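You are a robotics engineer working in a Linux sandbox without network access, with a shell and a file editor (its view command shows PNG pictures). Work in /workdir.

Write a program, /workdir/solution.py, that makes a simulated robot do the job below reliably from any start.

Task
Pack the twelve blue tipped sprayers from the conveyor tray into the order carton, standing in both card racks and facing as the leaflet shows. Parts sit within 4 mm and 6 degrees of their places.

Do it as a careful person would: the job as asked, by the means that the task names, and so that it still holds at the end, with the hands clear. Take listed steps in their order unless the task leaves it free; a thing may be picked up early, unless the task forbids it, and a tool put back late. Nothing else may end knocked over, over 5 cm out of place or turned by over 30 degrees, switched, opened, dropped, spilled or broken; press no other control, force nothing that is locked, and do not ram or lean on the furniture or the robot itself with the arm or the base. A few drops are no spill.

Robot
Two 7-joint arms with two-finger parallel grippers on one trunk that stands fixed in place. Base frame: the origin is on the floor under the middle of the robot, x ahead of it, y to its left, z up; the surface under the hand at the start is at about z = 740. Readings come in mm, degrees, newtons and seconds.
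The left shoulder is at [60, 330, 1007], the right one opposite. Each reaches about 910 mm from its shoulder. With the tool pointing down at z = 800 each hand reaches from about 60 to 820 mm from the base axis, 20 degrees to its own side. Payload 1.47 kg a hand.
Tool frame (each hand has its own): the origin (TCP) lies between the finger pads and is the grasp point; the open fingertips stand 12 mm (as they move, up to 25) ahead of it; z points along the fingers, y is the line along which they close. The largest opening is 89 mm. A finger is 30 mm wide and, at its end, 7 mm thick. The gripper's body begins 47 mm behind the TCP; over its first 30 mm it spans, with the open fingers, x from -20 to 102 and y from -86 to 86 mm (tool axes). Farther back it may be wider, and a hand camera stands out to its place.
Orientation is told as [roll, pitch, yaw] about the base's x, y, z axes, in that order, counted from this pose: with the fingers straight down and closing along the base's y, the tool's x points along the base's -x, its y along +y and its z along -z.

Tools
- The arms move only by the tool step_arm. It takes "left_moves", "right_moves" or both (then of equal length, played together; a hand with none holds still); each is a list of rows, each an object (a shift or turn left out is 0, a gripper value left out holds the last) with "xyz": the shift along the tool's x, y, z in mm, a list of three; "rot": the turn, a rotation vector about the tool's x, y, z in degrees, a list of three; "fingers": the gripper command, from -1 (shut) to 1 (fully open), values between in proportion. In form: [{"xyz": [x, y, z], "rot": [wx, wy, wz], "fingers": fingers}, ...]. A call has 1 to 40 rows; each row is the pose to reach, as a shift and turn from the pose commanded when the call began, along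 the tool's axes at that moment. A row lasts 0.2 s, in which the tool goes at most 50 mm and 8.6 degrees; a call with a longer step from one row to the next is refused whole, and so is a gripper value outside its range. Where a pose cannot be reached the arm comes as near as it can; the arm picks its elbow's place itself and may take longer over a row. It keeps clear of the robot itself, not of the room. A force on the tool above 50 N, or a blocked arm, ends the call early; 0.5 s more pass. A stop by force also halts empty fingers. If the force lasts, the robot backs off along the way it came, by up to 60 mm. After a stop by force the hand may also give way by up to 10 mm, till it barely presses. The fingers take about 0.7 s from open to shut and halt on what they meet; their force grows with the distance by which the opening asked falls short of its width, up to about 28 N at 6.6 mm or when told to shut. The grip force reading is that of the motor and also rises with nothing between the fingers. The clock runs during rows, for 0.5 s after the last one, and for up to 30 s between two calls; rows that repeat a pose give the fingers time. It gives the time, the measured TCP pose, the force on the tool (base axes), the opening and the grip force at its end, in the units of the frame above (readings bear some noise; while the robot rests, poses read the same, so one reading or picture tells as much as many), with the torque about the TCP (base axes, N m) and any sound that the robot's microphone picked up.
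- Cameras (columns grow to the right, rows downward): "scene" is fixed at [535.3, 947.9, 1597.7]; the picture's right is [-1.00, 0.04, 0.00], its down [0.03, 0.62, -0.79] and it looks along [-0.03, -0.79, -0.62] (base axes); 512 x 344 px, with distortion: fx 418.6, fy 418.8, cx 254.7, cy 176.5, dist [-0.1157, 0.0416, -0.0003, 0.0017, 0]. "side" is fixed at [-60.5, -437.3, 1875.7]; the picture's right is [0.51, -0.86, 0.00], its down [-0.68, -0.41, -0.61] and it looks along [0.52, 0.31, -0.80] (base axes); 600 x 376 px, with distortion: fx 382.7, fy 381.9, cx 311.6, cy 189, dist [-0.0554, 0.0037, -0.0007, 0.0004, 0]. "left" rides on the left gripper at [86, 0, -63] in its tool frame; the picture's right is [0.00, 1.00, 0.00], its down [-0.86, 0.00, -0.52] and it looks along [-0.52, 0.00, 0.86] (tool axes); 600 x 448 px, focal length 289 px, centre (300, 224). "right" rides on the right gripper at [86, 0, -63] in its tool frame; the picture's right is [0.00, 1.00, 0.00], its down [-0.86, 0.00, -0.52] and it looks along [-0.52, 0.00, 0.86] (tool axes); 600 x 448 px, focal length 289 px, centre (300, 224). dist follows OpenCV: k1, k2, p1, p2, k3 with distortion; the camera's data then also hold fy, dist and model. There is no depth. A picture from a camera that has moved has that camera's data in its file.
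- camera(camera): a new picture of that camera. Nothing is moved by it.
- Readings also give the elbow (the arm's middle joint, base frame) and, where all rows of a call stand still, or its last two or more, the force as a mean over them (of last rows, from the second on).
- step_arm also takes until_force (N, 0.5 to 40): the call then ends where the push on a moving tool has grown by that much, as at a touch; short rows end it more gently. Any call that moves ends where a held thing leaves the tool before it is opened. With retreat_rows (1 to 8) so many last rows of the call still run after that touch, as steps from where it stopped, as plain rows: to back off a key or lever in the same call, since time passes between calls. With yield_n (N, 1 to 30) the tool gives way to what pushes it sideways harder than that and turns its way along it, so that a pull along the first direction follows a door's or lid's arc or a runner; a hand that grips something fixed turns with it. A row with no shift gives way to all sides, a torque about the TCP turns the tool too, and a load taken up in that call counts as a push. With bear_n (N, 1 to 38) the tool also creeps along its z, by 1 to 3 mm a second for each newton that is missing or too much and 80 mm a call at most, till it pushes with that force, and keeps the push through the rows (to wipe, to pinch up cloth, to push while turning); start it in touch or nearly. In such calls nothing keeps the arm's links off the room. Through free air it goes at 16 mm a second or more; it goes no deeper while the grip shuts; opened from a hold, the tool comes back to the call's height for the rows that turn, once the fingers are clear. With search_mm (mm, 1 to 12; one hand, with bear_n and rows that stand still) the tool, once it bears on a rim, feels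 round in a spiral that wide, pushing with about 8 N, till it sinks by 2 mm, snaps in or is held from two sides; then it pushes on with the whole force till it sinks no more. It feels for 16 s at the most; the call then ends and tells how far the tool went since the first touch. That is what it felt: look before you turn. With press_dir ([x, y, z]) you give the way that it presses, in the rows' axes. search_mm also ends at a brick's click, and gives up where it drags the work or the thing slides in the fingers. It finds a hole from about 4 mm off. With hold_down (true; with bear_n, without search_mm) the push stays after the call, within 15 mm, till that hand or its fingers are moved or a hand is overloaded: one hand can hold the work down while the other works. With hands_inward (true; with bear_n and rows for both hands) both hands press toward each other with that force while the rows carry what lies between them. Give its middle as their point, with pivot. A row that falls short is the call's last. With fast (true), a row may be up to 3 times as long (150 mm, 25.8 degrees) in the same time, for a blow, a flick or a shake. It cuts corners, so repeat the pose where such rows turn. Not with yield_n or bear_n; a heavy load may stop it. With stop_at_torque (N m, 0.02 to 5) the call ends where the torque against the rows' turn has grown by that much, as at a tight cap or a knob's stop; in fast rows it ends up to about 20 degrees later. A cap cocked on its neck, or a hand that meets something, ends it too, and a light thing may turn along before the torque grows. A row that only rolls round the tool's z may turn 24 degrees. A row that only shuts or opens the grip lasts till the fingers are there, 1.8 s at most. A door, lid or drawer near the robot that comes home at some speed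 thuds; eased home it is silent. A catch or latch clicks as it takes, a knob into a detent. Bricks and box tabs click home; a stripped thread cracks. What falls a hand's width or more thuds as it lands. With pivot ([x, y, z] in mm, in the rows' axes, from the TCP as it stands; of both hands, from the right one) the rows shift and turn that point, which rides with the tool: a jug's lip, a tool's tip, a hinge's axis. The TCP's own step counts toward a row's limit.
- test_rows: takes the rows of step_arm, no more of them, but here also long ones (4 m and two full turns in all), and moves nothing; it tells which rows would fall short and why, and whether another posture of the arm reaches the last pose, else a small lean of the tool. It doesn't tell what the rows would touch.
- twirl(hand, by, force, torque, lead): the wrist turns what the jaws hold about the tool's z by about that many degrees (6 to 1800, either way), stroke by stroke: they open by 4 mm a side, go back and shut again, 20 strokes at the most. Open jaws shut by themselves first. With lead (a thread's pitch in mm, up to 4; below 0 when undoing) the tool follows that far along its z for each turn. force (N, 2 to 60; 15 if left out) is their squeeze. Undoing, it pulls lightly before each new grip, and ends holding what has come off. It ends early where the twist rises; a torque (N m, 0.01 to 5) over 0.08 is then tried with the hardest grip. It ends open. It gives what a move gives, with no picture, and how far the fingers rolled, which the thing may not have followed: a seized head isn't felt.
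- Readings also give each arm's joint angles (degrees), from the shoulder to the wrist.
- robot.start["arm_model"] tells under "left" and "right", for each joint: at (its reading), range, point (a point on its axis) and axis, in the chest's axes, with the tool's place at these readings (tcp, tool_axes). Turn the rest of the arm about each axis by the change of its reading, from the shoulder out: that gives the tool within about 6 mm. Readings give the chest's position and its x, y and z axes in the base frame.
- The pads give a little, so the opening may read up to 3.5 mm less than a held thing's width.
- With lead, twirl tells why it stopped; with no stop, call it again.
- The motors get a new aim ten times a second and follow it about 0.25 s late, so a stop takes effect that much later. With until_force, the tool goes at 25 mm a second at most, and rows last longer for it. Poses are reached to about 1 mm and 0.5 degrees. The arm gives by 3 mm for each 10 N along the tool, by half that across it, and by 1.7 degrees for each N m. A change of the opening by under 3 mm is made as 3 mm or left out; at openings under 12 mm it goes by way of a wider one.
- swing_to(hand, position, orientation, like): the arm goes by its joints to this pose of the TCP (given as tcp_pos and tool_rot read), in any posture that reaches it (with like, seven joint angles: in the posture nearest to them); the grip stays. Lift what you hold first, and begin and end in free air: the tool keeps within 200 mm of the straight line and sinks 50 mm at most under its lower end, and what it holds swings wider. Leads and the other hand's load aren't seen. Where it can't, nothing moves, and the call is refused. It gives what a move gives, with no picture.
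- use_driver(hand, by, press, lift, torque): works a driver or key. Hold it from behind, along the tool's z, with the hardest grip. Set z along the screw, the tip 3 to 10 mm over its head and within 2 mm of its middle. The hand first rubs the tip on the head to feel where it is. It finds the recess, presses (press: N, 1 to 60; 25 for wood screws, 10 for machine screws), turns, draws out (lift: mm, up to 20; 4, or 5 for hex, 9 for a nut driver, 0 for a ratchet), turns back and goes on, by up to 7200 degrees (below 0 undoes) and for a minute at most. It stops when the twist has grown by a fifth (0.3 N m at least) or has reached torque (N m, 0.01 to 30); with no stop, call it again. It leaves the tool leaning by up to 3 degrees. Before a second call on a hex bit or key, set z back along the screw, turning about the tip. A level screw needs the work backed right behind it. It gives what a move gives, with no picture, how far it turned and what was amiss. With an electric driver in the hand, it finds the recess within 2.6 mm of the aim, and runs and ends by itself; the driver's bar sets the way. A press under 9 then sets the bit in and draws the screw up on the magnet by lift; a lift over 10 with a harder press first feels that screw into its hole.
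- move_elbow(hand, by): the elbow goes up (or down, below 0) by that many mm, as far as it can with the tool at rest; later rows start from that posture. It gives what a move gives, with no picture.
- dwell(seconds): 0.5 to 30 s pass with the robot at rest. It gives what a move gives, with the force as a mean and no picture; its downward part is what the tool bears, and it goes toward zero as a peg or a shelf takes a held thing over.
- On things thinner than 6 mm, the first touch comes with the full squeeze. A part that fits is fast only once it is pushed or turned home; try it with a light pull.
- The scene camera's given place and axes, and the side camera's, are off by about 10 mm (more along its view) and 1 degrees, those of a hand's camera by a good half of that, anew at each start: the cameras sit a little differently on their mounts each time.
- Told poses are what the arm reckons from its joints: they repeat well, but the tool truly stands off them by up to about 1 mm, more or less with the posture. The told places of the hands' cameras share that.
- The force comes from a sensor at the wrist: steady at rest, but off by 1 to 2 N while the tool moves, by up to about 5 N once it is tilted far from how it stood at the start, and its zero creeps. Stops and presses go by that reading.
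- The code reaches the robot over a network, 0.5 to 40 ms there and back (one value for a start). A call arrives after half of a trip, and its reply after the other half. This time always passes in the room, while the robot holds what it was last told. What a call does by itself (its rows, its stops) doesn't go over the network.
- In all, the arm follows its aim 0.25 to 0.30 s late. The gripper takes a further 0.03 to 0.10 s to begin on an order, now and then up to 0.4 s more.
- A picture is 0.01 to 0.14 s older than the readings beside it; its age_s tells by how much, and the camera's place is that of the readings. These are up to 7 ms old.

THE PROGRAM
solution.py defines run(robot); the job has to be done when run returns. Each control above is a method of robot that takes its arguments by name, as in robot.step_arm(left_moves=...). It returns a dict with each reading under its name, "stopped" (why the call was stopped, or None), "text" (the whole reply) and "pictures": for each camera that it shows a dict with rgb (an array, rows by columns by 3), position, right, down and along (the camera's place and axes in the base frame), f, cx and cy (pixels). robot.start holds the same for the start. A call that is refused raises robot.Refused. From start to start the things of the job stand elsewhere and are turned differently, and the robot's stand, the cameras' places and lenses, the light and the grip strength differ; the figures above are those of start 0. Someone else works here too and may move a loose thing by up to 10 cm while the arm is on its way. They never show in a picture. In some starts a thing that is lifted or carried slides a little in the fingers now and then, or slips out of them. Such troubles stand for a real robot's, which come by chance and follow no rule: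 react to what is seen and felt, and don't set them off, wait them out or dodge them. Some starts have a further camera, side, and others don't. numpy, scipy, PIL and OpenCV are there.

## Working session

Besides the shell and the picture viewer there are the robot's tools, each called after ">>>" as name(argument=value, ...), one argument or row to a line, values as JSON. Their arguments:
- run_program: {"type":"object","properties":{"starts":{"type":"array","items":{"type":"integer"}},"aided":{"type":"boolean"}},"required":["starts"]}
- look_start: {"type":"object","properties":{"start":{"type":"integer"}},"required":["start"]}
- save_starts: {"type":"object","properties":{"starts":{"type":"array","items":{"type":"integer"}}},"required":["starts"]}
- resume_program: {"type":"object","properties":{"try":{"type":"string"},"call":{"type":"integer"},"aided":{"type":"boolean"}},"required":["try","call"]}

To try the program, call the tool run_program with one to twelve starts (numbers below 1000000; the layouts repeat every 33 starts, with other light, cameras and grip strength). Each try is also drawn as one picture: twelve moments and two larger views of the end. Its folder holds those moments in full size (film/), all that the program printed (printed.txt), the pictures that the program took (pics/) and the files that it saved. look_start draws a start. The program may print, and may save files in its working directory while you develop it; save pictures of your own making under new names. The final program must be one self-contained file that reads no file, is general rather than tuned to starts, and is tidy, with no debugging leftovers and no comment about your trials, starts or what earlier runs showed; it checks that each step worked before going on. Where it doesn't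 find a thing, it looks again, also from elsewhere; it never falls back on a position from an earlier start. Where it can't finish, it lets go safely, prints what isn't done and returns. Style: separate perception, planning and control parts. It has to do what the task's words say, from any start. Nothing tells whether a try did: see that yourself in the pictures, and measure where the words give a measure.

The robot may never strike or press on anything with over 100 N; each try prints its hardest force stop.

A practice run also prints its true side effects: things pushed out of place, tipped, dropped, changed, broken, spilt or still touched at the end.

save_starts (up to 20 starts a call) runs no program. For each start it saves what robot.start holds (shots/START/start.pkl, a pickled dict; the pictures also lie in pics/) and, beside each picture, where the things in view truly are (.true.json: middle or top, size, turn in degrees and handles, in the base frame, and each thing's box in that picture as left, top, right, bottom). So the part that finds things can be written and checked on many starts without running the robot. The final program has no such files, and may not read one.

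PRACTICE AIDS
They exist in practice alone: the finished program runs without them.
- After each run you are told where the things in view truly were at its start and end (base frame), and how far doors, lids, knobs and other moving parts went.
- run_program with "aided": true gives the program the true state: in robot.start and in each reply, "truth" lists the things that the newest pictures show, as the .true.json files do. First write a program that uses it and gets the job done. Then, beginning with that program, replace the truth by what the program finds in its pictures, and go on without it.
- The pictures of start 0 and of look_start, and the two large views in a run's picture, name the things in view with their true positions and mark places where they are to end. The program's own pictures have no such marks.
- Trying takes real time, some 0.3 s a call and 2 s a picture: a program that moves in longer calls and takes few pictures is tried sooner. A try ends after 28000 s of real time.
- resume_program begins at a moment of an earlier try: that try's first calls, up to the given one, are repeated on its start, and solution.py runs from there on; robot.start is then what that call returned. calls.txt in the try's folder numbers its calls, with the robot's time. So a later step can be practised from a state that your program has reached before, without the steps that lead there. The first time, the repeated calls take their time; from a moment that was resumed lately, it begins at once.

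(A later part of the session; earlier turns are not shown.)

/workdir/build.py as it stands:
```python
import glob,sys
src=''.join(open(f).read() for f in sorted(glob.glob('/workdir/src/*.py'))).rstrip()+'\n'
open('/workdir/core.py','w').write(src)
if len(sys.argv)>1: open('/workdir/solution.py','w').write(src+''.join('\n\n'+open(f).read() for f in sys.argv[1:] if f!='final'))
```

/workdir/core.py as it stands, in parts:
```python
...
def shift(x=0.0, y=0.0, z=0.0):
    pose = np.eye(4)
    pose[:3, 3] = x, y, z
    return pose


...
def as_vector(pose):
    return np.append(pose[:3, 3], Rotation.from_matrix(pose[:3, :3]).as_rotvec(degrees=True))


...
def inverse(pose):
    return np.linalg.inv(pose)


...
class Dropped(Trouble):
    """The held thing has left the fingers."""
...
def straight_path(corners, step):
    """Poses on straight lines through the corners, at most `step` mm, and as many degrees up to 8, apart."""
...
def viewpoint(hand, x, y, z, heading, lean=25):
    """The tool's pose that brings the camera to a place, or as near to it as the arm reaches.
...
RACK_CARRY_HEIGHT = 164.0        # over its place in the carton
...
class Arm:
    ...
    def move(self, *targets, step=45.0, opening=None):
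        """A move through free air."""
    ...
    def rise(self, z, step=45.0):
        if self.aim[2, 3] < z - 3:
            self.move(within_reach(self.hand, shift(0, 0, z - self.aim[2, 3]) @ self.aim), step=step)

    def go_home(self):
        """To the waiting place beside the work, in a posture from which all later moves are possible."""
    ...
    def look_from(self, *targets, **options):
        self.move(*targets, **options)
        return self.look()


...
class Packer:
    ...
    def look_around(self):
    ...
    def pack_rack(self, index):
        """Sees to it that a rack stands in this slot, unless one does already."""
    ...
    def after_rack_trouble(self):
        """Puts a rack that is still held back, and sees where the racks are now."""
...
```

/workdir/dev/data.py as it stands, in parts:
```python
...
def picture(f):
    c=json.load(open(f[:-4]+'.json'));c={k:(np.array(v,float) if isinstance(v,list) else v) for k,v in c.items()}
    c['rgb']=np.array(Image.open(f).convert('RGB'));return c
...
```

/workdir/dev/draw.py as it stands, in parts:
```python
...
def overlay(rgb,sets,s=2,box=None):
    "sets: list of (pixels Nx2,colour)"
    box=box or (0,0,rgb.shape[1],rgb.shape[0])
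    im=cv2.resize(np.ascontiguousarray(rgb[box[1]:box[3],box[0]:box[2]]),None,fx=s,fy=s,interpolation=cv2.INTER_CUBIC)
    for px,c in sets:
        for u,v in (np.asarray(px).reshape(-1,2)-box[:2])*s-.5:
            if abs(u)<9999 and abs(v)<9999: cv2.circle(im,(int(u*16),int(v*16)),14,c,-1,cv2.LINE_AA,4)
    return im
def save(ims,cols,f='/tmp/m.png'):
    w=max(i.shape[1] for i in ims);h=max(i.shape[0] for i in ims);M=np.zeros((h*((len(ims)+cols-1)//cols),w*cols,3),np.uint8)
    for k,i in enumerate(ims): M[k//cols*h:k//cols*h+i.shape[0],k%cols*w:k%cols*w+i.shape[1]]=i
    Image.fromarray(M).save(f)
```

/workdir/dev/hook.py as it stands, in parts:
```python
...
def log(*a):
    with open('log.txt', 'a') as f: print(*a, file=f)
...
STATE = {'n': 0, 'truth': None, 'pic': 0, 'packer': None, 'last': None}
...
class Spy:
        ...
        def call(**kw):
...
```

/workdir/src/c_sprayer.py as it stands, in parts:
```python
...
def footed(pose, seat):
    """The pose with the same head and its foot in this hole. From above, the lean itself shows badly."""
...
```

```bash
cd /workdir
cat > dev/x_drop.py <<'EOF'

import os
RNG = np.random.default_rng(int.from_bytes(os.urandom(4), 'little'))
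class Halt(Exception): pass
_lower = Packer.lower_rack
DROPS = {'n': 0, 'skip': RNG.random() < 0.5}
def lower(self, slot, entry):
    arm = self.right
    if DROPS['skip'] and not self.racks or DROPS['n'] >= 3: return _lower(self, slot, entry)
    DROPS['n'] += 1
    tool = lambda x, y, h: self.rack_offset @ slot @ shift(x, y, h) @ inverse(arm.held)
    arm.move(shift(0, 0, 40) @ arm.aim, step=15)
    arm.rise(tool(0, 0, RACK_CARRY_HEIGHT)[2, 3], step=25)
    path = straight_path([arm.aim, tool(0, entry, RACK_CARRY_HEIGHT)], 30)
    y = self.carton[1, 3] + RNG.uniform(-200, -25)
    path += path[-1:] * 4
    k = next((i for i, p in enumerate(path) if p[1, 3] > y), len(path) - 3)
    rows = [{'xyz': v[:3], 'rot': v[3:], 'fingers': -1 if i < k - 1 else -0.7} for i, v in enumerate(as_vector(inverse(arm.aim) @ p).tolist() for p in path[1:])]
    arm.call(arm.robot.step_arm, right_moves=rows); arm.held = None; arm.aim = arm.pose
    arm.rise(1100)
    found = {}
    cx, cy = self.carton[:2, 3]
    for x, yy, hd in ((cx, cy - 100, 90), (cx - 50, cy - 300, 60)):
        arm.look_from(viewpoint('right', x, yy, 1200, hd))
        for t in STATE['truth']:
            if 'rack' in t['name']: found[tuple(t['centre'])] = t
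    log('XD drop', DROPS['n'], 'racks in', len(self.racks), 'at y %.0f' % (y - cy), [(np.round(np.array(t['centre']) - [cx, cy, 0]).tolist(), t['yaw'], t['tilt']) for t in found.values()])
    if any(t['tilt'] > 4 or t['centre'][2] > 820 for t in found.values()):
        t = max(found.values(), key=lambda t: t['tilt']); x, y = t['centre'][:2]
        for dx, dy, z, hd, lean in ((0, 0, 1180, 90, 25), (0, -150, 1120, 90, 45), (0, 150, 1120, 90, 0), (-150, 0, 1150, 0, 40), (0, 120, 1150, -80, 45), (-60, -60, 1100, 45, 30)):
            with contextlib.suppress(Trouble): arm.look_from(viewpoint('right', x + dx, y + dy, z, hd, lean))
        arm.go_home()
        log('XS', json.dumps({'mount': arm.mount.tolist(), 'bias': arm.bias.tolist(), 'carton': self.carton.tolist(), 'racks': [r.tolist() for r in self.racks], 'call': STATE['n']}))
        raise Halt()
    raise Dropped('test')
Packer.lower_rack = lower
def _run(robot):
    pk = Packer(robot)
    pk.look_around()
    with contextlib.suppress(Halt):
        for index in (0, 1):
            for _ in range(6):
                try: pk.pack_rack(index); break
                except Trouble: pk.after_rack_trouble()
EOF
python build.py dev/hook.py dev/x_drop.py && python -c "import solution"
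```

```text
(no output)
```

>>> run_program(
  starts=[1,2,4,5,6,7,8,10,11,12,13,18],
  aided=true,
)

```text
start 1: the program ran to its end; ended at 122 s after 80 calls; force stops 0; side effects: none; picture: runs/021_start1/film.png
truly, at the start (base frame, mm): card rack middle [620.0, -228.0, 809.0], turned -86.0 degrees; blue tipped short sprayer middle [464.0, 389.0, 850.0], turned -94.0 degrees; blue tipped short sprayer middle [520.0, 389.0, 850.0], turned -87.0 degrees; blue tipped short sprayer middle [630.0, 389.0, 850.0], turned -91.0 degrees; blue tipped short sprayer middle [685.0, 389.0, 850.0], turned -93.0 degrees; blue tipped short sprayer middle [520.0, 302.0, 850.0], turned -88.0 degrees; blue tipped short sprayer middle [575.0, 302.0, 850.0], turned -90.0 degrees; card rack middle [561.0, -444.0, 809.0], turned -109.0 degrees; blue tipped short sprayer middle [630.0, 302.0, 850.0], turned -92.0 degrees; blue tipped short sprayer middle [684.0, 302.0, 850.0], turned -94.0 degrees; blue tipped short sprayer middle [465.0, 215.0, 850.0], turned -87.0 degrees; blue tipped short sprayer middle [520.0, 215.0, 850.0], turned -89.0 degrees; blue tipped short sprayer middle [575.0, 215.0, 850.0], turned -91.0 degrees; blue tipped short sprayer middle [686.0, 215.0, 850.0], turned -86.0 degrees; order carton near flap middle [412.0, 0.0, 837.0], turned to 172.0 degrees (shut -90.0, open 172.0); order carton right flap middle [585.0, -110.0, 842.0], turned to 172.0 degrees (shut -90.0, open 172.0)
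truly, at the end (base frame, mm): card rack middle [585.0, 49.0, 815.0], turned -90.0 degrees; blue tipped short sprayer middle [464.0, 389.0, 850.0], turned -94.0 degrees; blue tipped short sprayer middle [520.0, 389.0, 850.0], turned -87.0 degrees; blue tipped short sprayer middle [630.0, 389.0, 850.0], turned -91.0 degrees; blue tipped short sprayer middle [685.0, 389.0, 850.0], turned -93.0 degrees; blue tipped short sprayer middle [520.0, 302.0, 850.0], turned -88.0 degrees; blue tipped short sprayer middle [575.0, 302.0, 850.0], turned -90.0 degrees; card rack middle [584.0, -131.0, 860.0], turned -90.0 degrees; blue tipped short sprayer middle [630.0, 302.0, 850.0], turned -92.0 degrees; blue tipped short sprayer middle [684.0, 302.0, 850.0], turned -94.0 degrees; blue tipped short sprayer middle [465.0, 215.0, 850.0], turned -87.0 degrees; blue tipped short sprayer middle [520.0, 215.0, 850.0], turned -89.0 degrees; blue tipped short sprayer middle [575.0, 215.0, 850.0], turned -91.0 degrees; blue tipped short sprayer middle [686.0, 215.0, 850.0], turned -86.0 degrees; green tipped short sprayer middle [466.0, 302.0, 850.0], turned -86.0 degrees; red tipped short sprayer middle [575.0, 389.0, 850.0], turned -89.0 degrees
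truly, parts that move: order carton near flap turns from -90 (shut) to 172 (open) degrees: 172 at the start, 172 to 172 on the way, 172 at the end; order carton right flap turns from -90 (shut) to 172 (open) degrees: 172 at the start, 172 to 174 on the way, 174 at the end; order carton left flap turns from -90 (shut) to 172 (open) degrees: 172 at the start, 172 to 172 on the way, 172 at the end

start 2: the program ran to its end; ended at 74 s after 53 calls; force stops 0; side effects: none; picture: runs/021_start2/film.png
truly, at the start (base frame, mm): card rack middle [665.0, -406.0, 809.0], turned -85.0 degrees; blue tipped short sprayer middle [464.0, 189.0, 850.0], turned -94.0 degrees; blue tipped short sprayer middle [520.0, 189.0, 850.0], turned -87.0 degrees; blue tipped short sprayer middle [630.0, 189.0, 850.0], turned -91.0 degrees; blue tipped short sprayer middle [685.0, 189.0, 850.0], turned -93.0 degrees; blue tipped short sprayer middle [520.0, 102.0, 850.0], turned -88.0 degrees; blue tipped short sprayer middle [575.0, 102.0, 850.0], turned -90.0 degrees; card rack middle [710.0, -587.0, 809.0], turned 105.0 degrees; blue tipped short sprayer middle [630.0, 102.0, 850.0], turned -92.0 degrees; blue tipped short sprayer middle [684.0, 102.0, 850.0], turned -94.0 degrees; blue tipped short sprayer middle [465.0, 15.0, 850.0], turned -87.0 degrees; blue tipped short sprayer middle [520.0, 15.0, 850.0], turned -89.0 degrees; blue tipped short sprayer middle [575.0, 15.0, 850.0], turned -91.0 degrees; blue tipped short sprayer middle [686.0, 15.0, 850.0], turned -86.0 degrees; order carton near flap middle [412.0, -200.0, 837.0], turned to 172.0 degrees (shut -90.0, open 172.0); order carton left flap middle [585.0, -90.0, 842.0], turned to 172.0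 degrees (shut -90.0, open 172.0)
truly, at the end (base frame, mm): card rack middle [621.0, -356.0, 879.0], turned -90.0 degrees; blue tipped short sprayer middle [464.0, 189.0, 850.0], turned -94.0 degrees; blue tipped short sprayer middle [520.0, 189.0, 850.0], turned -87.0 degrees; blue tipped short sprayer middle [630.0, 189.0, 850.0], turned -91.0 degrees; blue tipped short sprayer middle [685.0, 189.0, 850.0], turned -93.0 degrees; blue tipped short sprayer middle [520.0, 102.0, 850.0], turned -88.0 degrees; blue tipped short sprayer middle [575.0, 102.0, 850.0], turned -90.0 degrees; card rack middle [710.0, -587.0, 809.0], turned 105.0 degrees; blue tipped short sprayer middle [630.0, 102.0, 850.0], turned -92.0 degrees; blue tipped short sprayer middle [684.0, 102.0, 850.0], turned -94.0 degrees; blue tipped short sprayer middle [465.0, 15.0, 850.0], turned -87.0 degrees; blue tipped short sprayer middle [520.0, 15.0, 850.0], turned -89.0 degrees; blue tipped short sprayer middle [575.0, 15.0, 850.0], turned -91.0 degrees; blue tipped short sprayer middle [686.0, 15.0, 850.0], turned -86.0 degrees; order carton right flap middle [585.0, -308.0, 842.0], turned to 174.0 degrees (shut -90.0, open 172.0); red tipped short sprayer middle [575.0, 189.0, 850.0], turned -89.0 degrees
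truly, parts that move: order carton near flap turns from -90 (shut) to 172 (open) degrees: 172 at the start, 172 to 172 on the way, 172 at the end; order carton left flap turns from -90 (shut) to 172 (open) degrees: 172 at the start, 172 to 172 on the way, 172 at the end; order carton right flap turns from -90 (shut) to 172 (open) degrees: 172 at the start, 172 to 174 on the way, 174 at the end; order carton far flap turns from -90 (shut) to 172 (open) degrees: 172 at the start, 172 to 172 on the way, 172 at the end

start 4: the program ran to its end; ended at 123 s after 81 calls; force stops 0; side effects: none; picture: runs/021_start4/film.png
truly, at the start (base frame, mm): card rack middle [627.0, -285.0, 809.0], turned -73.0 degrees; blue tipped short sprayer middle [463.0, 342.0, 850.0], turned -94.0 degrees; blue tipped short sprayer middle [519.0, 343.0, 850.0], turned -87.0 degrees; blue tipped short sprayer middle [629.0, 344.0, 850.0], turned -91.0 degrees; blue tipped short sprayer middle [684.0, 344.0, 850.0], turned -93.0 degrees; blue tipped short sprayer middle [520.0, 256.0, 850.0], turned -88.0 degrees; blue tipped short sprayer middle [575.0, 256.0, 850.0], turned -90.0 degrees; card rack middle [663.0, -487.0, 809.0], turned 98.0 degrees; blue tipped short sprayer middle [629.0, 257.0, 850.0], turned -92.0 degrees; blue tipped short sprayer middle [684.0, 257.0, 850.0], turned -94.0 degrees; blue tipped short sprayer middle [466.0, 168.0, 850.0], turned -87.0 degrees; blue tipped short sprayer middle [520.0, 169.0, 850.0], turned -89.0 degrees; blue tipped short sprayer middle [575.0, 169.0, 850.0], turned -91.0 degrees; blue tipped short sprayer middle [686.0, 170.0, 850.0], turned -86.0 degrees; order carton near flap middle [412.0, -50.0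, 837.0], turned to 172.0 degrees (shut -90.0, open 172.0); order carton right flap middle [585.0, -160.0, 842.0], turned to 172.0 degrees (shut -90.0, open 172.0)
truly, at the end (base frame, mm): card rack middle [585.0, 0.0, 815.0], turned -90.0 degrees; blue tipped short sprayer middle [463.0, 342.0, 850.0], turned -94.0 degrees; blue tipped short sprayer middle [519.0, 343.0, 850.0], turned -87.0 degrees; blue tipped short sprayer middle [629.0, 344.0, 850.0], turned -91.0 degrees; blue tipped short sprayer middle [684.0, 344.0, 850.0], turned -93.0 degrees; blue tipped short sprayer middle [520.0, 256.0, 850.0], turned -88.0 degrees; blue tipped short sprayer middle [575.0, 256.0, 850.0], turned -90.0 degrees; card rack middle [585.0, -98.0, 815.0], turned 90.0 degrees; blue tipped short sprayer middle [629.0, 257.0, 850.0], turned -92.0 degrees; blue tipped short sprayer middle [684.0, 257.0, 850.0], turned -94.0 degrees; blue tipped short sprayer middle [466.0, 168.0, 850.0], turned -87.0 degrees; blue tipped short sprayer middle [520.0, 169.0, 850.0], turned -89.0 degrees; blue tipped short sprayer middle [575.0, 169.0, 850.0], turned -91.0 degrees; blue tipped short sprayer middle [686.0, 170.0, 850.0], turned -86.0 degrees; red tipped short sprayer middle [574.0, 343.0, 850.0], turned -89.0 degrees; green tipped short sprayer middle [465.0, 255.0, 850.0], turned -86.0 degrees
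truly, parts that move: order carton near flap turns from -90 (shut) to 172 (open) degrees: 172 at the start, 172 to 172 on the way, 172 at the end; order carton right flap turns from -90 (shut) to 172 (open) degrees: 172 at the start, 172 to 172 on the way, 172 at the end; order carton left flap turns from -90 (shut) to 172 (open) degrees: 172 at the start, 172 to 172 on the way, 172 at the end

start 5: the program ran to its end; ended at 74 s after 53 calls; force stops 0; side effects: none; picture: runs/021_start5/film.png
truly, at the start (base frame, mm): card rack middle [609.0, -454.0, 809.0], turned -75.0 degrees; blue tipped short sprayer middle [464.0, 189.0, 850.0], turned -94.0 degrees; blue tipped short sprayer middle [520.0, 189.0, 850.0], turned -87.0 degrees; blue tipped short sprayer middle [630.0, 189.0, 850.0], turned -91.0 degrees; blue tipped short sprayer middle [685.0, 189.0, 850.0], turned -93.0 degrees; blue tipped short sprayer middle [520.0, 102.0, 850.0], turned -88.0 degrees; blue tipped short sprayer middle [575.0, 102.0, 850.0], turned -90.0 degrees; card rack middle [571.0, -648.0, 809.0], turned 99.0 degrees; blue tipped short sprayer middle [630.0, 102.0, 850.0], turned -92.0 degrees; blue tipped short sprayer middle [684.0, 102.0, 850.0], turned -94.0 degrees; blue tipped short sprayer middle [465.0, 15.0, 850.0], turned -87.0 degrees; blue tipped short sprayer middle [520.0, 15.0, 850.0], turned -89.0 degrees; blue tipped short sprayer middle [575.0, 15.0, 850.0], turned -91.0 degrees; blue tipped short sprayer middle [686.0, 15.0, 850.0], turned -86.0 degrees; green tipped short sprayer middle [466.0, 102.0, 850.0], turned -86.0 degrees; order carton near flap middle [412.0, -200.0, 837.0], turned to 172.0 degrees (shut -90.0,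 open 172.0)
truly, at the end (base frame, mm): card rack middle [584.0, -207.0, 793.0], turned -92.0 degrees; blue tipped short sprayer middle [464.0, 189.0, 850.0], turned -94.0 degrees; blue tipped short sprayer middle [520.0, 189.0, 850.0], turned -87.0 degrees; blue tipped short sprayer middle [630.0, 189.0, 850.0], turned -91.0 degrees; blue tipped short sprayer middle [685.0, 189.0, 850.0], turned -93.0 degrees; blue tipped short sprayer middle [520.0, 102.0, 850.0], turned -88.0 degrees; blue tipped short sprayer middle [575.0, 102.0, 850.0], turned -90.0 degrees; card rack middle [571.0, -648.0, 809.0], turned 99.0 degrees; blue tipped short sprayer middle [630.0, 102.0, 850.0], turned -92.0 degrees; blue tipped short sprayer middle [684.0, 102.0, 850.0], turned -94.0 degrees; blue tipped short sprayer middle [465.0, 15.0, 850.0], turned -87.0 degrees; blue tipped short sprayer middle [520.0, 15.0, 850.0], turned -89.0 degrees; blue tipped short sprayer middle [575.0, 15.0, 850.0], turned -91.0 degrees; blue tipped short sprayer middle [686.0, 15.0, 850.0], turned -86.0 degrees; order carton right flap middle [585.0, -309.0, 842.0], turned to 172.0 degrees (shut -90.0, open 172.0); red tipped short sprayer middle [575.0, 189.0, 850.0], turned -89.0 degrees
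truly, parts that move: order carton near flap turns from -90 (shut) to 172 (open) degrees: 172 at the start, 172 to 172 on the way, 172 at the end; order carton right flap turns from -90 (shut) to 172 (open) degrees: 172 at the start, 172 to 172 on the way, 172 at the end; order carton left flap turns from -90 (shut) to 172 (open) degrees: 172 at the start, 172 to 172 on the way, 172 at the end

start 6: the program ran to its end; ended at 202 s after 142 calls; force stops 0; side effects: none; picture: runs/021_start6/film.png
truly, at the start (base frame, mm): card rack middle [566.0, -381.0, 809.0], turned -84.0 degrees; blue tipped short sprayer middle [467.0, 236.0, 850.0], turned -94.0 degrees; blue tipped short sprayer middle [523.0, 236.0, 850.0], turned -87.0 degrees; blue tipped short sprayer middle [632.0, 237.0, 850.0], turned -91.0 degrees; blue tipped short sprayer middle [687.0, 237.0, 850.0], turned -93.0 degrees; blue tipped short sprayer middle [523.0, 149.0, 850.0], turned -88.0 degrees; blue tipped short sprayer middle [578.0, 149.0, 850.0], turned -90.0 degrees; card rack middle [586.0, -619.0, 809.0], turned -98.0 degrees; blue tipped short sprayer middle [632.0, 150.0, 850.0], turned -92.0 degrees; blue tipped short sprayer middle [687.0, 150.0, 850.0], turned -94.0 degrees; blue tipped short sprayer middle [468.0, 62.0, 850.0], turned -87.0 degrees; blue tipped short sprayer middle [523.0, 62.0, 850.0], turned -89.0 degrees; blue tipped short sprayer middle [578.0, 62.0, 850.0], turned -91.0 degrees; blue tipped short sprayer middle [688.0, 63.0, 850.0], turned -86.0 degrees; order carton near flap middle [412.0, -200.0, 837.0], turned to 172.0 degrees (shut -90.0, open 172.0); order carton left flap middle [585.0, -90.0, 842.0], turned to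 172.0 degrees (shut -90.0, open 172.0)
truly, at the end (base frame, mm): card rack middle [586.0, -151.0, 815.0], turned -90.0 degrees; blue tipped short sprayer middle [467.0, 236.0, 850.0], turned -94.0 degrees; blue tipped short sprayer middle [523.0, 236.0, 850.0], turned -87.0 degrees; blue tipped short sprayer middle [632.0, 237.0, 850.0], turned -91.0 degrees; blue tipped short sprayer middle [687.0, 237.0, 850.0], turned -93.0 degrees; blue tipped short sprayer middle [523.0, 149.0, 850.0], turned -88.0 degrees; blue tipped short sprayer middle [578.0, 149.0, 850.0], turned -90.0 degrees; card rack middle [585.0, -249.0, 815.0], turned -90.0 degrees; blue tipped short sprayer middle [632.0, 150.0, 850.0], turned -92.0 degrees; blue tipped short sprayer middle [687.0, 150.0, 850.0], turned -94.0 degrees; blue tipped short sprayer middle [468.0, 62.0, 850.0], turned -87.0 degrees; blue tipped short sprayer middle [523.0, 62.0, 850.0], turned -89.0 degrees; blue tipped short sprayer middle [578.0, 62.0, 850.0], turned -91.0 degrees; blue tipped short sprayer middle [688.0, 63.0, 850.0], turned -86.0 degrees; red tipped short sprayer middle [578.0, 236.0, 850.0], turned -89.0 degrees; order carton right flap middle [585.0, -309.0, 842.0], turned to 173.2 degrees (shut -90.0, open 172.0)
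truly, parts that move: order carton near flap turns from -90 (shut) to 172 (open) degrees: 172 at the start, 172 to 172 on the way, 172 at the end; order carton left flap turns from -90 (shut) to 172 (open) degrees: 172 at the start, 172 to 172 on the way, 172 at the end; order carton right flap turns from -90 (shut) to 172 (open) degrees: 172.1 at the start, 172.1 to 173.2 on the way, 173.2 at the end

start 7: the program ran to its end; ended at 116 s after 82 calls; force stops 0; side effects: none; picture: runs/021_start7/film.png
truly, at the start (base frame, mm): card rack middle [611.0, -185.0, 809.0], turned -90.0 degrees; blue tipped short sprayer middle [414.0, 389.0, 850.0], turned -94.0 degrees; blue tipped short sprayer middle [470.0, 389.0, 850.0], turned -87.0 degrees; blue tipped short sprayer middle [580.0, 389.0, 850.0], turned -91.0 degrees; blue tipped short sprayer middle [634.0, 389.0, 850.0], turned -93.0 degrees; blue tipped short sprayer middle [470.0, 302.0, 850.0], turned -88.0 degrees; blue tipped short sprayer middle [525.0, 302.0, 850.0], turned -90.0 degrees; card rack middle [523.0, -405.0, 809.0], turned -83.0 degrees; blue tipped short sprayer middle [580.0, 302.0, 850.0], turned -92.0 degrees; blue tipped short sprayer middle [634.0, 302.0, 850.0], turned -94.0 degrees; blue tipped short sprayer middle [415.0, 215.0, 850.0], turned -87.0 degrees; blue tipped short sprayer middle [470.0, 215.0, 850.0], turned -89.0 degrees; blue tipped short sprayer middle [525.0, 215.0, 850.0], turned -91.0 degrees; blue tipped short sprayer middle [635.0, 215.0, 850.0], turned -86.0 degrees; green tipped short sprayer middle [415.0, 302.0, 850.0], turned -86.0 degrees; order carton near flap middle [362.0, 0.0, 837.0], turned to 172.0 degrees (shut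 -90.0, open 172.0)
truly, at the end (base frame, mm): card rack middle [596.0, -187.0, 787.0], turned 143.0 degrees; blue tipped short sprayer middle [414.0, 389.0, 850.0], turned -94.0 degrees; blue tipped short sprayer middle [470.0, 389.0, 850.0], turned -87.0 degrees; blue tipped short sprayer middle [580.0, 389.0, 850.0], turned -91.0 degrees; blue tipped short sprayer middle [634.0, 389.0, 850.0], turned -93.0 degrees; blue tipped short sprayer middle [470.0, 302.0, 850.0], turned -88.0 degrees; blue tipped short sprayer middle [525.0, 302.0, 850.0], turned -90.0 degrees; card rack middle [536.0, 49.0, 815.0], turned -90.0 degrees; blue tipped short sprayer middle [580.0, 302.0, 850.0], turned -92.0 degrees; blue tipped short sprayer middle [634.0, 302.0, 850.0], turned -94.0 degrees; blue tipped short sprayer middle [415.0, 215.0, 850.0], turned -87.0 degrees; blue tipped short sprayer middle [470.0, 215.0, 850.0], turned -89.0 degrees; blue tipped short sprayer middle [525.0, 215.0, 850.0], turned -91.0 degrees; blue tipped short sprayer middle [635.0, 215.0, 850.0], turned -86.0 degrees; red tipped short sprayer middle [525.0, 389.0, 850.0], turned -89.0 degrees; green tipped short sprayer middle [415.0, 302.0, 850.0], turned -86.0 degrees
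truly, parts that move: order carton near flap turns from -90 (shut) to 172 (open) degrees: 172 at the start, 172 to 172 on the way, 172 at the end; order carton right flap turns from -90 (shut) to 172 (open) degrees: 172 at the start, 172 to 174 on the way, 174 at the end; order carton left flap turns from -90 (shut) to 172 (open) degrees: 172 at the start, 172 to 172 on the way, 172 at the end; order carton far flap turns from -90 (shut) to 172 (open) degrees: 172 at the start, 172 to 172 on the way, 172 at the end

start 8: the program ran to its end; ended at 71 s after 53 calls; force stops 0; side effects: none; picture: runs/021_start8/film.png
truly, at the start (base frame, mm): card rack middle [560.0, -394.0, 809.0], turned -87.0 degrees; blue tipped short sprayer middle [464.0, 239.0, 850.0], turned -94.0 degrees; blue tipped short sprayer middle [520.0, 239.0, 850.0], turned -87.0 degrees; blue tipped short sprayer middle [630.0, 239.0, 850.0], turned -91.0 degrees; blue tipped short sprayer middle [684.0, 239.0, 850.0], turned -93.0 degrees; blue tipped short sprayer middle [520.0, 152.0, 850.0], turned -88.0 degrees; blue tipped short sprayer middle [575.0, 152.0, 850.0], turned -90.0 degrees; card rack middle [542.0, -554.0, 809.0], turned 86.0 degrees; blue tipped short sprayer middle [630.0, 152.0, 850.0], turned -92.0 degrees; blue tipped short sprayer middle [684.0, 152.0, 850.0], turned -94.0 degrees; blue tipped short sprayer middle [465.0, 65.0, 850.0], turned -87.0 degrees; blue tipped short sprayer middle [520.0, 65.0, 850.0], turned -89.0 degrees; blue tipped short sprayer middle [575.0, 65.0, 850.0], turned -91.0 degrees; blue tipped short sprayer middle [686.0, 65.0, 850.0], turned -86.0 degrees; order carton near flap middle [412.0, -150.0,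 837.0], turned to 172.0 degrees (shut -90.0, open 172.0); order carton right flap middle [585.0, -260.0, 842.0], turned to 172.0 degrees (shut -90.0, open 172.0)
truly, at the end (base frame, mm): card rack middle [569.0, -438.0, 787.0], turned -91.0 degrees; blue tipped short sprayer middle [464.0, 239.0, 850.0], turned -94.0 degrees; blue tipped short sprayer middle [520.0, 239.0, 850.0], turned -87.0 degrees; blue tipped short sprayer middle [630.0, 239.0, 850.0], turned -91.0 degrees; blue tipped short sprayer middle [684.0, 239.0, 850.0], turned -93.0 degrees; blue tipped short sprayer middle [520.0, 152.0, 850.0], turned -88.0 degrees; blue tipped short sprayer middle [575.0, 152.0, 850.0], turned -90.0 degrees; card rack middle [542.0, -558.0, 809.0], turned 85.0 degrees; blue tipped short sprayer middle [630.0, 152.0, 850.0], turned -92.0 degrees; blue tipped short sprayer middle [684.0, 152.0, 850.0], turned -94.0 degrees; blue tipped short sprayer middle [465.0, 65.0, 850.0], turned -87.0 degrees; blue tipped short sprayer middle [520.0, 65.0, 850.0], turned -89.0 degrees; blue tipped short sprayer middle [575.0, 65.0, 850.0], turned -91.0 degrees; blue tipped short sprayer middle [686.0, 65.0, 850.0], turned -86.0 degrees; red tipped short sprayer middle [575.0, 239.0, 850.0], turned -89.0 degrees; green tipped short sprayer middle [465.0, 152.0, 850.0], turned -86.0 degrees
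truly, parts that move: order carton near flap turns from -90 (shut) to 172 (open) degrees: 172 at the start, 172 to 172 on the way, 172 at the end; order carton right flap turns from -90 (shut) to 172 (open) degrees: 172 at the start, 172 to 174 on the way, 174 at the end; order carton left flap turns from -90 (shut) to 172 (open) degrees: 172 at the start, 172 to 172 on the way, 172 at the end

start 10: the program ran to its end; ended at 120 s after 80 calls; force stops 0; side effects: none; picture: runs/021_start10/film.png
truly, at the start (base frame, mm): card rack middle [683.0, -261.0, 809.0], turned 87.0 degrees; blue tipped short sprayer middle [564.0, 339.0, 850.0], turned -94.0 degrees; blue tipped short sprayer middle [620.0, 339.0, 850.0], turned -87.0 degrees; blue tipped short sprayer middle [730.0, 339.0, 850.0], turned -91.0 degrees; blue tipped short sprayer middle [785.0, 339.0, 850.0], turned -93.0 degrees; blue tipped short sprayer middle [620.0, 252.0, 850.0], turned -88.0 degrees; blue tipped short sprayer middle [675.0, 252.0, 850.0], turned -90.0 degrees; card rack middle [691.0, -424.0, 809.0], turned 94.0 degrees; blue tipped short sprayer middle [730.0, 252.0, 850.0], turned -92.0 degrees; blue tipped short sprayer middle [784.0, 252.0, 850.0], turned -94.0 degrees; blue tipped short sprayer middle [565.0, 165.0, 850.0], turned -87.0 degrees; blue tipped short sprayer middle [620.0, 165.0, 850.0], turned -89.0 degrees; blue tipped short sprayer middle [675.0, 165.0, 850.0], turned -91.0 degrees; blue tipped short sprayer middle [786.0, 165.0, 850.0], turned -86.0 degrees; order carton near flap middle [512.0, -50.0, 837.0], turned to 172.0 degrees (shut -90.0, open 172.0); green tipped short sprayer middle [566.0, 252.0, 850.0], turned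 -86.0 degrees
truly, at the end (base frame, mm): card rack middle [685.0, -1.0, 815.0], turned 90.0 degrees; blue tipped short sprayer middle [564.0, 339.0, 850.0], turned -94.0 degrees; blue tipped short sprayer middle [620.0, 339.0, 850.0], turned -87.0 degrees; blue tipped short sprayer middle [730.0, 339.0, 850.0], turned -91.0 degrees; blue tipped short sprayer middle [785.0, 339.0, 850.0], turned -93.0 degrees; blue tipped short sprayer middle [620.0, 252.0, 850.0], turned -88.0 degrees; blue tipped short sprayer middle [675.0, 252.0, 850.0], turned -90.0 degrees; card rack middle [684.0, -118.0, 867.0], turned 90.0 degrees; blue tipped short sprayer middle [730.0, 252.0, 850.0], turned -92.0 degrees; blue tipped short sprayer middle [784.0, 252.0, 850.0], turned -94.0 degrees; blue tipped short sprayer middle [565.0, 165.0, 850.0], turned -87.0 degrees; blue tipped short sprayer middle [620.0, 165.0, 850.0], turned -89.0 degrees; blue tipped short sprayer middle [675.0, 165.0, 850.0], turned -91.0 degrees; blue tipped short sprayer middle [786.0, 165.0, 850.0], turned -86.0 degrees; green tipped short sprayer middle [566.0, 252.0, 850.0], turned -86.0 degrees; red tipped short sprayer middle [675.0, 339.0, 850.0], turned -89.0 degrees
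truly, parts that move: order carton near flap turns from -90 (shut) to 172 (open) degrees: 172 at the start, 172 to 172 on the way, 172 at the end; order carton right flap turns from -90 (shut) to 172 (open) degrees: 172 at the start, 172 to 172.2 on the way, 172.2 at the end; order carton left flap turns from -90 (shut) to 172 (open) degrees: 172 at the start, 172 to 172 on the way, 172 at the end

start 11: the program ran to its end; ended at 119 s after 82 calls; force stops 0; side effects: none; picture: runs/021_start11/film.png
truly, at the start (base frame, mm): card rack middle [585.0, -299.0, 809.0], turned -94.0 degrees; blue tipped short sprayer middle [464.0, 339.0, 850.0], turned -94.0 degrees; blue tipped short sprayer middle [520.0, 339.0, 850.0], turned -87.0 degrees; blue tipped short sprayer middle [630.0, 339.0, 850.0], turned -91.0 degrees; blue tipped short sprayer middle [684.0, 339.0, 850.0], turned -93.0 degrees; blue tipped short sprayer middle [520.0, 252.0, 850.0], turned -88.0 degrees; blue tipped short sprayer middle [575.0, 252.0, 850.0], turned -90.0 degrees; card rack middle [559.0, -531.0, 809.0], turned -71.0 degrees; blue tipped short sprayer middle [630.0, 252.0, 850.0], turned -92.0 degrees; blue tipped short sprayer middle [684.0, 252.0, 850.0], turned -94.0 degrees; blue tipped short sprayer middle [465.0, 165.0, 850.0], turned -87.0 degrees; blue tipped short sprayer middle [520.0, 165.0, 850.0], turned -89.0 degrees; blue tipped short sprayer middle [575.0, 165.0, 850.0], turned -91.0 degrees; blue tipped short sprayer middle [685.0, 165.0, 850.0], turned -86.0 degrees; green tipped short sprayer middle [465.0, 252.0, 850.0], turned -86.0 degrees; red tipped short sprayer middle [575.0, 339.0, 850.0], turned -89.0 degrees
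truly, at the end (base frame, mm): card rack middle [585.0, -2.0, 815.0], turned -90.0 degrees; blue tipped short sprayer middle [464.0, 339.0, 850.0], turned -94.0 degrees; blue tipped short sprayer middle [520.0, 339.0, 850.0], turned -87.0 degrees; blue tipped short sprayer middle [630.0, 339.0, 850.0], turned -91.0 degrees; blue tipped short sprayer middle [684.0, 339.0, 850.0], turned -93.0 degrees; blue tipped short sprayer middle [520.0, 252.0, 850.0], turned -88.0 degrees; blue tipped short sprayer middle [575.0, 252.0, 850.0], turned -90.0 degrees; card rack middle [592.0, -145.0, 922.0], turned -77.0 degrees; blue tipped short sprayer middle [630.0, 252.0, 850.0], turned -92.0 degrees; blue tipped short sprayer middle [684.0, 252.0, 850.0], turned -94.0 degrees; blue tipped short sprayer middle [465.0, 165.0, 850.0], turned -87.0 degrees; blue tipped short sprayer middle [520.0, 165.0, 850.0], turned -89.0 degrees; blue tipped short sprayer middle [575.0, 165.0, 850.0], turned -91.0 degrees; blue tipped short sprayer middle [685.0, 165.0, 850.0], turned -86.0 degrees; red tipped short sprayer middle [575.0, 339.0, 850.0], turned -89.0 degrees; green tipped short sprayer middle [465.0, 252.0, 850.0], turned -86.0 degrees
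truly, parts that move: order carton near flap turns from -90 (shut) to 172 (open) degrees: 172 at the start, 172 to 172 on the way, 172 at the end; order carton right flap turns from -90 (shut) to 172 (open) degrees: 172 at the start, 172 to 172.2 on the way, 172.2 at the end; order carton left flap turns from -90 (shut) to 172 (open) degrees: 172 at the start, 172 to 172 on the way, 172 at the end

start 12: the program ran to its end; ended at 131 s after 91 calls; force stops 0; side effects: none; picture: runs/021_start12/film.png
truly, at the start (base frame, mm): card rack middle [562.0, -362.0, 809.0], turned -89.0 degrees; blue tipped short sprayer middle [464.0, 239.0, 850.0], turned -94.0 degrees; blue tipped short sprayer middle [520.0, 239.0, 850.0], turned -87.0 degrees; blue tipped short sprayer middle [630.0, 239.0, 850.0], turned -91.0 degrees; blue tipped short sprayer middle [685.0, 239.0, 850.0], turned -93.0 degrees; blue tipped short sprayer middle [520.0, 152.0, 850.0], turned -88.0 degrees; blue tipped short sprayer middle [575.0, 152.0, 850.0], turned -90.0 degrees; card rack middle [576.0, -531.0, 809.0], turned -84.0 degrees; blue tipped short sprayer middle [630.0, 152.0, 850.0], turned -92.0 degrees; blue tipped short sprayer middle [684.0, 152.0, 850.0], turned -94.0 degrees; blue tipped short sprayer middle [465.0, 65.0, 850.0], turned -87.0 degrees; blue tipped short sprayer middle [520.0, 65.0, 850.0], turned -89.0 degrees; blue tipped short sprayer middle [575.0, 65.0, 850.0], turned -91.0 degrees; blue tipped short sprayer middle [686.0, 65.0, 850.0], turned -86.0 degrees; green tipped short sprayer middle [466.0, 152.0, 850.0], turned -86.0 degrees; red tipped short sprayer middle [575.0, 239.0, 850.0], turned -89.0 degrees
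truly, at the end (base frame, mm): card rack middle [586.0, -101.0, 815.0], turned -90.0 degrees; blue tipped short sprayer middle [464.0, 239.0, 850.0], turned -94.0 degrees; blue tipped short sprayer middle [520.0, 239.0, 850.0], turned -87.0 degrees; blue tipped short sprayer middle [630.0, 239.0, 850.0], turned -91.0 degrees; blue tipped short sprayer middle [685.0, 239.0, 850.0], turned -93.0 degrees; blue tipped short sprayer middle [520.0, 152.0, 850.0], turned -88.0 degrees; blue tipped short sprayer middle [575.0, 152.0, 850.0], turned -90.0 degrees; card rack middle [585.0, -224.0, 869.0], turned -89.0 degrees; blue tipped short sprayer middle [630.0, 152.0, 850.0], turned -92.0 degrees; blue tipped short sprayer middle [684.0, 152.0, 850.0], turned -94.0 degrees; blue tipped short sprayer middle [465.0, 65.0, 850.0], turned -87.0 degrees; blue tipped short sprayer middle [520.0, 65.0, 850.0], turned -89.0 degrees; blue tipped short sprayer middle [575.0, 65.0, 850.0], turned -91.0 degrees; blue tipped short sprayer middle [686.0, 65.0, 850.0], turned -86.0 degrees; red tipped short sprayer middle [575.0, 239.0, 850.0], turned -89.0 degrees; green tipped short sprayer middle [466.0, 152.0, 850.0], turned -86.0 degrees
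truly, parts that move: order carton near flap turns from -90 (shut) to 172 (open) degrees: 172 at the start, 172 to 172 on the way, 172 at the end; order carton right flap turns from -90 (shut) to 172 (open) degrees: 172 at the start, 172 to 172 on the way, 172 at the end; order carton left flap turns from -90 (shut) to 172 (open) degrees: 172 at the start, 172 to 172 on the way, 172 at the end

start 13: the program ran to its end; ended at 131 s after 101 calls; force stops 0; side effects: none; picture: runs/021_start13/film.png
truly, at the start (base frame, mm): card rack middle [609.0, -325.0, 809.0], turned 88.0 degrees; blue tipped short sprayer middle [464.0, 239.0, 850.0], turned -94.0 degrees; blue tipped short sprayer middle [520.0, 239.0, 850.0], turned -87.0 degrees; blue tipped short sprayer middle [630.0, 239.0, 850.0], turned -91.0 degrees; blue tipped short sprayer middle [684.0, 239.0, 850.0], turned -93.0 degrees; blue tipped short sprayer middle [520.0, 152.0, 850.0], turned -88.0 degrees; blue tipped short sprayer middle [575.0, 152.0, 850.0], turned -90.0 degrees; card rack middle [574.0, -506.0, 809.0], turned 74.0 degrees; blue tipped short sprayer middle [630.0, 152.0, 850.0], turned -92.0 degrees; blue tipped short sprayer middle [684.0, 152.0, 850.0], turned -94.0 degrees; blue tipped short sprayer middle [465.0, 65.0, 850.0], turned -87.0 degrees; blue tipped short sprayer middle [520.0, 65.0, 850.0], turned -89.0 degrees; blue tipped short sprayer middle [575.0, 65.0, 850.0], turned -91.0 degrees; blue tipped short sprayer middle [686.0, 65.0, 850.0], turned -86.0 degrees; order carton near flap middle [412.0, -150.0, 837.0], turned to 172.0 degrees (shut -90.0, open 172.0); green tipped short sprayer middle [465.0, 152.0, 850.0], turned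 -86.0 degrees
truly, at the end (base frame, mm): card rack middle [588.0, -132.0, 857.0], turned 0.0 degrees; blue tipped short sprayer middle [464.0, 239.0, 850.0], turned -94.0 degrees; blue tipped short sprayer middle [520.0, 239.0, 850.0], turned -87.0 degrees; blue tipped short sprayer middle [630.0, 239.0, 850.0], turned -91.0 degrees; blue tipped short sprayer middle [684.0, 239.0, 850.0], turned -93.0 degrees; blue tipped short sprayer middle [520.0, 152.0, 850.0], turned -88.0 degrees; blue tipped short sprayer middle [575.0, 152.0, 850.0], turned -90.0 degrees; card rack middle [574.0, -506.0, 809.0], turned 74.0 degrees; blue tipped short sprayer middle [630.0, 152.0, 850.0], turned -92.0 degrees; blue tipped short sprayer middle [684.0, 152.0, 850.0], turned -94.0 degrees; blue tipped short sprayer middle [465.0, 65.0, 850.0], turned -87.0 degrees; blue tipped short sprayer middle [520.0, 65.0, 850.0], turned -89.0 degrees; blue tipped short sprayer middle [575.0, 65.0, 850.0], turned -91.0 degrees; blue tipped short sprayer middle [686.0, 65.0, 850.0], turned -86.0 degrees; red tipped short sprayer middle [575.0, 239.0, 850.0], turned -89.0 degrees; green tipped short sprayer middle [465.0, 152.0, 850.0], turned -86.0 degrees
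truly, parts that move: order carton near flap turns from -90 (shut) to 172 (open) degrees: 172 at the start, 172 to 172 on the way, 172 at the end; order carton right flap turns from -90 (shut) to 172 (open) degrees: 172 at the start, 172 to 172.2 on the way, 172.2 at the end; order carton left flap turns from -90 (shut) to 172 (open) degrees: 172 at the start, 172 to 172 on the way, 172 at the end; order carton far flap turns from -90 (shut) to 172 (open) degrees: 172 at the start, 172 to 172 on the way, 172 at the end

start 18: the program ran to its end; ended at 74 s after 53 calls; force stops 0; side effects: none; picture: runs/021_start18/film.png
truly, at the start (base frame, mm): card rack middle [683.0, -383.0, 809.0], turned -111.0 degrees; blue tipped short sprayer middle [514.0, 239.0, 850.0], turned -94.0 degrees; blue tipped short sprayer middle [570.0, 239.0, 850.0], turned -87.0 degrees; blue tipped short sprayer middle [680.0, 239.0, 850.0], turned -91.0 degrees; blue tipped short sprayer middle [735.0, 239.0, 850.0], turned -93.0 degrees; blue tipped short sprayer middle [570.0, 152.0, 850.0], turned -88.0 degrees; blue tipped short sprayer middle [625.0, 152.0, 850.0], turned -90.0 degrees; card rack middle [673.0, -611.0, 809.0], turned -77.0 degrees; blue tipped short sprayer middle [680.0, 152.0, 850.0], turned -92.0 degrees; blue tipped short sprayer middle [734.0, 152.0, 850.0], turned -94.0 degrees; blue tipped short sprayer middle [515.0, 65.0, 850.0], turned -87.0 degrees; blue tipped short sprayer middle [570.0, 65.0, 850.0], turned -89.0 degrees; blue tipped short sprayer middle [625.0, 65.0, 850.0], turned -91.0 degrees; blue tipped short sprayer middle [736.0, 65.0, 850.0], turned -86.0 degrees; order carton near flap middle [462.0,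 -150.0, 837.0], turned to 172.0 degrees (shut -90.0, open 172.0); order carton right flap middle [635.0, -260.0, 842.0], turned to 172.0 degrees (shut -90.0, open 172.0)
truly, at the end (base frame, mm): card rack middle [660.0, -307.0, 879.0], turned -90.0 degrees; blue tipped short sprayer middle [514.0, 239.0, 850.0], turned -94.0 degrees; blue tipped short sprayer middle [570.0, 239.0, 850.0], turned -87.0 degrees; blue tipped short sprayer middle [680.0, 239.0, 850.0], turned -91.0 degrees; blue tipped short sprayer middle [735.0, 239.0, 850.0], turned -93.0 degrees; blue tipped short sprayer middle [570.0, 152.0, 850.0], turned -88.0 degrees; blue tipped short sprayer middle [625.0, 152.0, 850.0], turned -90.0 degrees; card rack middle [673.0, -611.0, 809.0], turned -77.0 degrees; blue tipped short sprayer middle [680.0, 152.0, 850.0], turned -92.0 degrees; blue tipped short sprayer middle [734.0, 152.0, 850.0], turned -94.0 degrees; blue tipped short sprayer middle [515.0, 65.0, 850.0], turned -87.0 degrees; blue tipped short sprayer middle [570.0, 65.0, 850.0], turned -89.0 degrees; blue tipped short sprayer middle [625.0, 65.0, 850.0], turned -91.0 degrees; blue tipped short sprayer middle [736.0, 65.0, 850.0], turned -86.0 degrees; red tipped short sprayer middle [625.0, 239.0, 850.0], turned -89.0 degrees; green tipped short sprayer middle [516.0, 152.0, 850.0], turned -86.0 degrees
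truly, parts that move: order carton near flap turns from -90 (shut) to 172 (open) degrees: 172 at the start, 172 to 172 on the way, 172 at the end; order carton right flap turns from -90 (shut) to 172 (open) degrees: 172 at the start, 172 to 174 on the way, 174 at the end; order carton left flap turns from -90 (shut) to 172 (open) degrees: 172 at the start, 172 to 172 on the way, 172 at the end; order carton far flap turns from -90 (shut) to 172 (open) degrees: 172 at the start, 172 to 172 on the way, 172 at the end
```

```bash
cd /workdir
for s in 1 2 4 5 6 7 8 10 11 12 13 18; do grep -h "^XD" runs/021_start$s/log.txt | sed "s/^/$s /" | cut -c1-200; done; cat dev/draw.py; python - <<'EOF'
import sys; sys.path[:0]=['.','dev']
from core import *; from data import *; import draw
ims=[]
for s in (1,2,5,7,8,10,11,12,13,18):
    D=index('runs/021_start%d'%s); d=D[-6] if s not in () else D[-1]
    im=draw.overlay(picture(D[-5]['file'])['rgb'],[],0.62);cv2.putText(im,str(s),(5,20),0,.7,(255,255,0),2);ims.append(im)
draw.save(ims,4)
EOF
```

```text
1 XD drop 1 racks in 1 at y -95 [([1.0, 49.0, 815.0], -90.0, 0), ([-0.0, -131.0, 860.0], -90.0, 53)]
2 XD drop 1 racks in 0 at y -84 [([36.0, -155.0, 879.0], -90.0, 54), ([125.0, -386.0, 809.0], 105.0, 0)]
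4 XD drop 1 racks in 1 at y -41 [([0.0, 49.0, 815.0], -90.0, 0), ([-1.0, -46.0, 815.0], 90.0, 0)]
5 XD drop 1 racks in 0 at y -39 [([-1.0, -8.0, 793.0], -92.0, 90), ([-14.0, -449.0, 809.0], 99.0, 0)]
6 XD drop 1 racks in 1 at y -182 [([1.0, 48.0, 815.0], -90.0, 0), ([4.0, -176.0, 809.0], -88.0, 0)]
6 XD drop 3 racks in 1 at y -180 [([1.0, 48.0, 815.0], -90.0, 0), ([2.0, -173.0, 809.0], -89.0, 0)]
7 XD drop 1 racks in 1 at y -123 [([60.0, -187.0, 787.0], 143.0, 90), ([0.0, 49.0, 815.0], -90.0, 0)]
8 XD drop 1 racks in 0 at y -197 [([-16.0, -288.0, 787.0], -91.0, 90), ([-43.0, -408.0, 809.0], 85.0, 0)]
10 XD drop 1 racks in 1 at y -82 [([-1.0, 47.0, 815.0], 90.0, 0), ([-2.0, -70.0, 867.0], 90.0, 41)]
11 XD drop 1 racks in 1 at y -125 [([0.0, 46.0, 815.0], -90.0, 0), ([7.0, -97.0, 922.0], -77.0, 13)]
12 XD drop 1 racks in 1 at y -47 [([1.0, 49.0, 815.0], -90.0, 0), ([-0.0, -74.0, 869.0], -89.0, 46)]
13 XD drop 1 racks in 0 at y -162 [([22.0, -173.0, 809.0], 88.0, 0), ([-13.0, -355.0, 809.0], 74.0, 0)]
13 XD drop 2 racks in 0 at y -151 [([22.0, -173.0, 809.0], 87.0, 0), ([-13.0, -356.0, 809.0], 74.0, 0)]
13 XD drop 3 racks in 0 at y -34 [([1.0, 18.0, 857.0], 0.0, 96), ([-13.0, -356.0, 809.0], 74.0, 0)]
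18 XD drop 1 racks in 0 at y -94 [([25.0, -157.0, 879.0], -90.0, 53), ([38.0, -461.0, 809.0], -77.0, 0)]
import numpy as np,cv2
from PIL import Image
import core
def overlay(rgb,sets,s=2,box=None):
    "sets: list of (pixels Nx2,colour)"
    box=box or (0,0,rgb.shape[1],rgb.shape[0])
    im=cv2.resize(np.ascontiguousarray(rgb[box[1]:box[3],box[0]:box[2]]),None,fx=s,fy=s,interpolation=cv2.INTER_CUBIC)
    for px,c in sets:
        for u,v in (np.asarray(px).reshape(-1,2)-box[:2])*s-.5:
            if abs(u)<9999 and abs(v)<9999: cv2.circle(im,(int(u*16),int(v*16)),14,c,-1,cv2.LINE_AA,4)
    return im
def save(ims,cols,f='/tmp/m.png'):
    w=max(i.shape[1] for i in ims);h=max(i.shape[0] for i in ims);M=np.zeros((h*((len(ims)+cols-1)//cols),w*cols,3),np.uint8)
    for k,i in enumerate(ims): M[k//cols*h:k//cols*h+i.shape[0],k%cols*w:k%cols*w+i.shape[1]]=i
    Image.fromarray(M).save(f)
```

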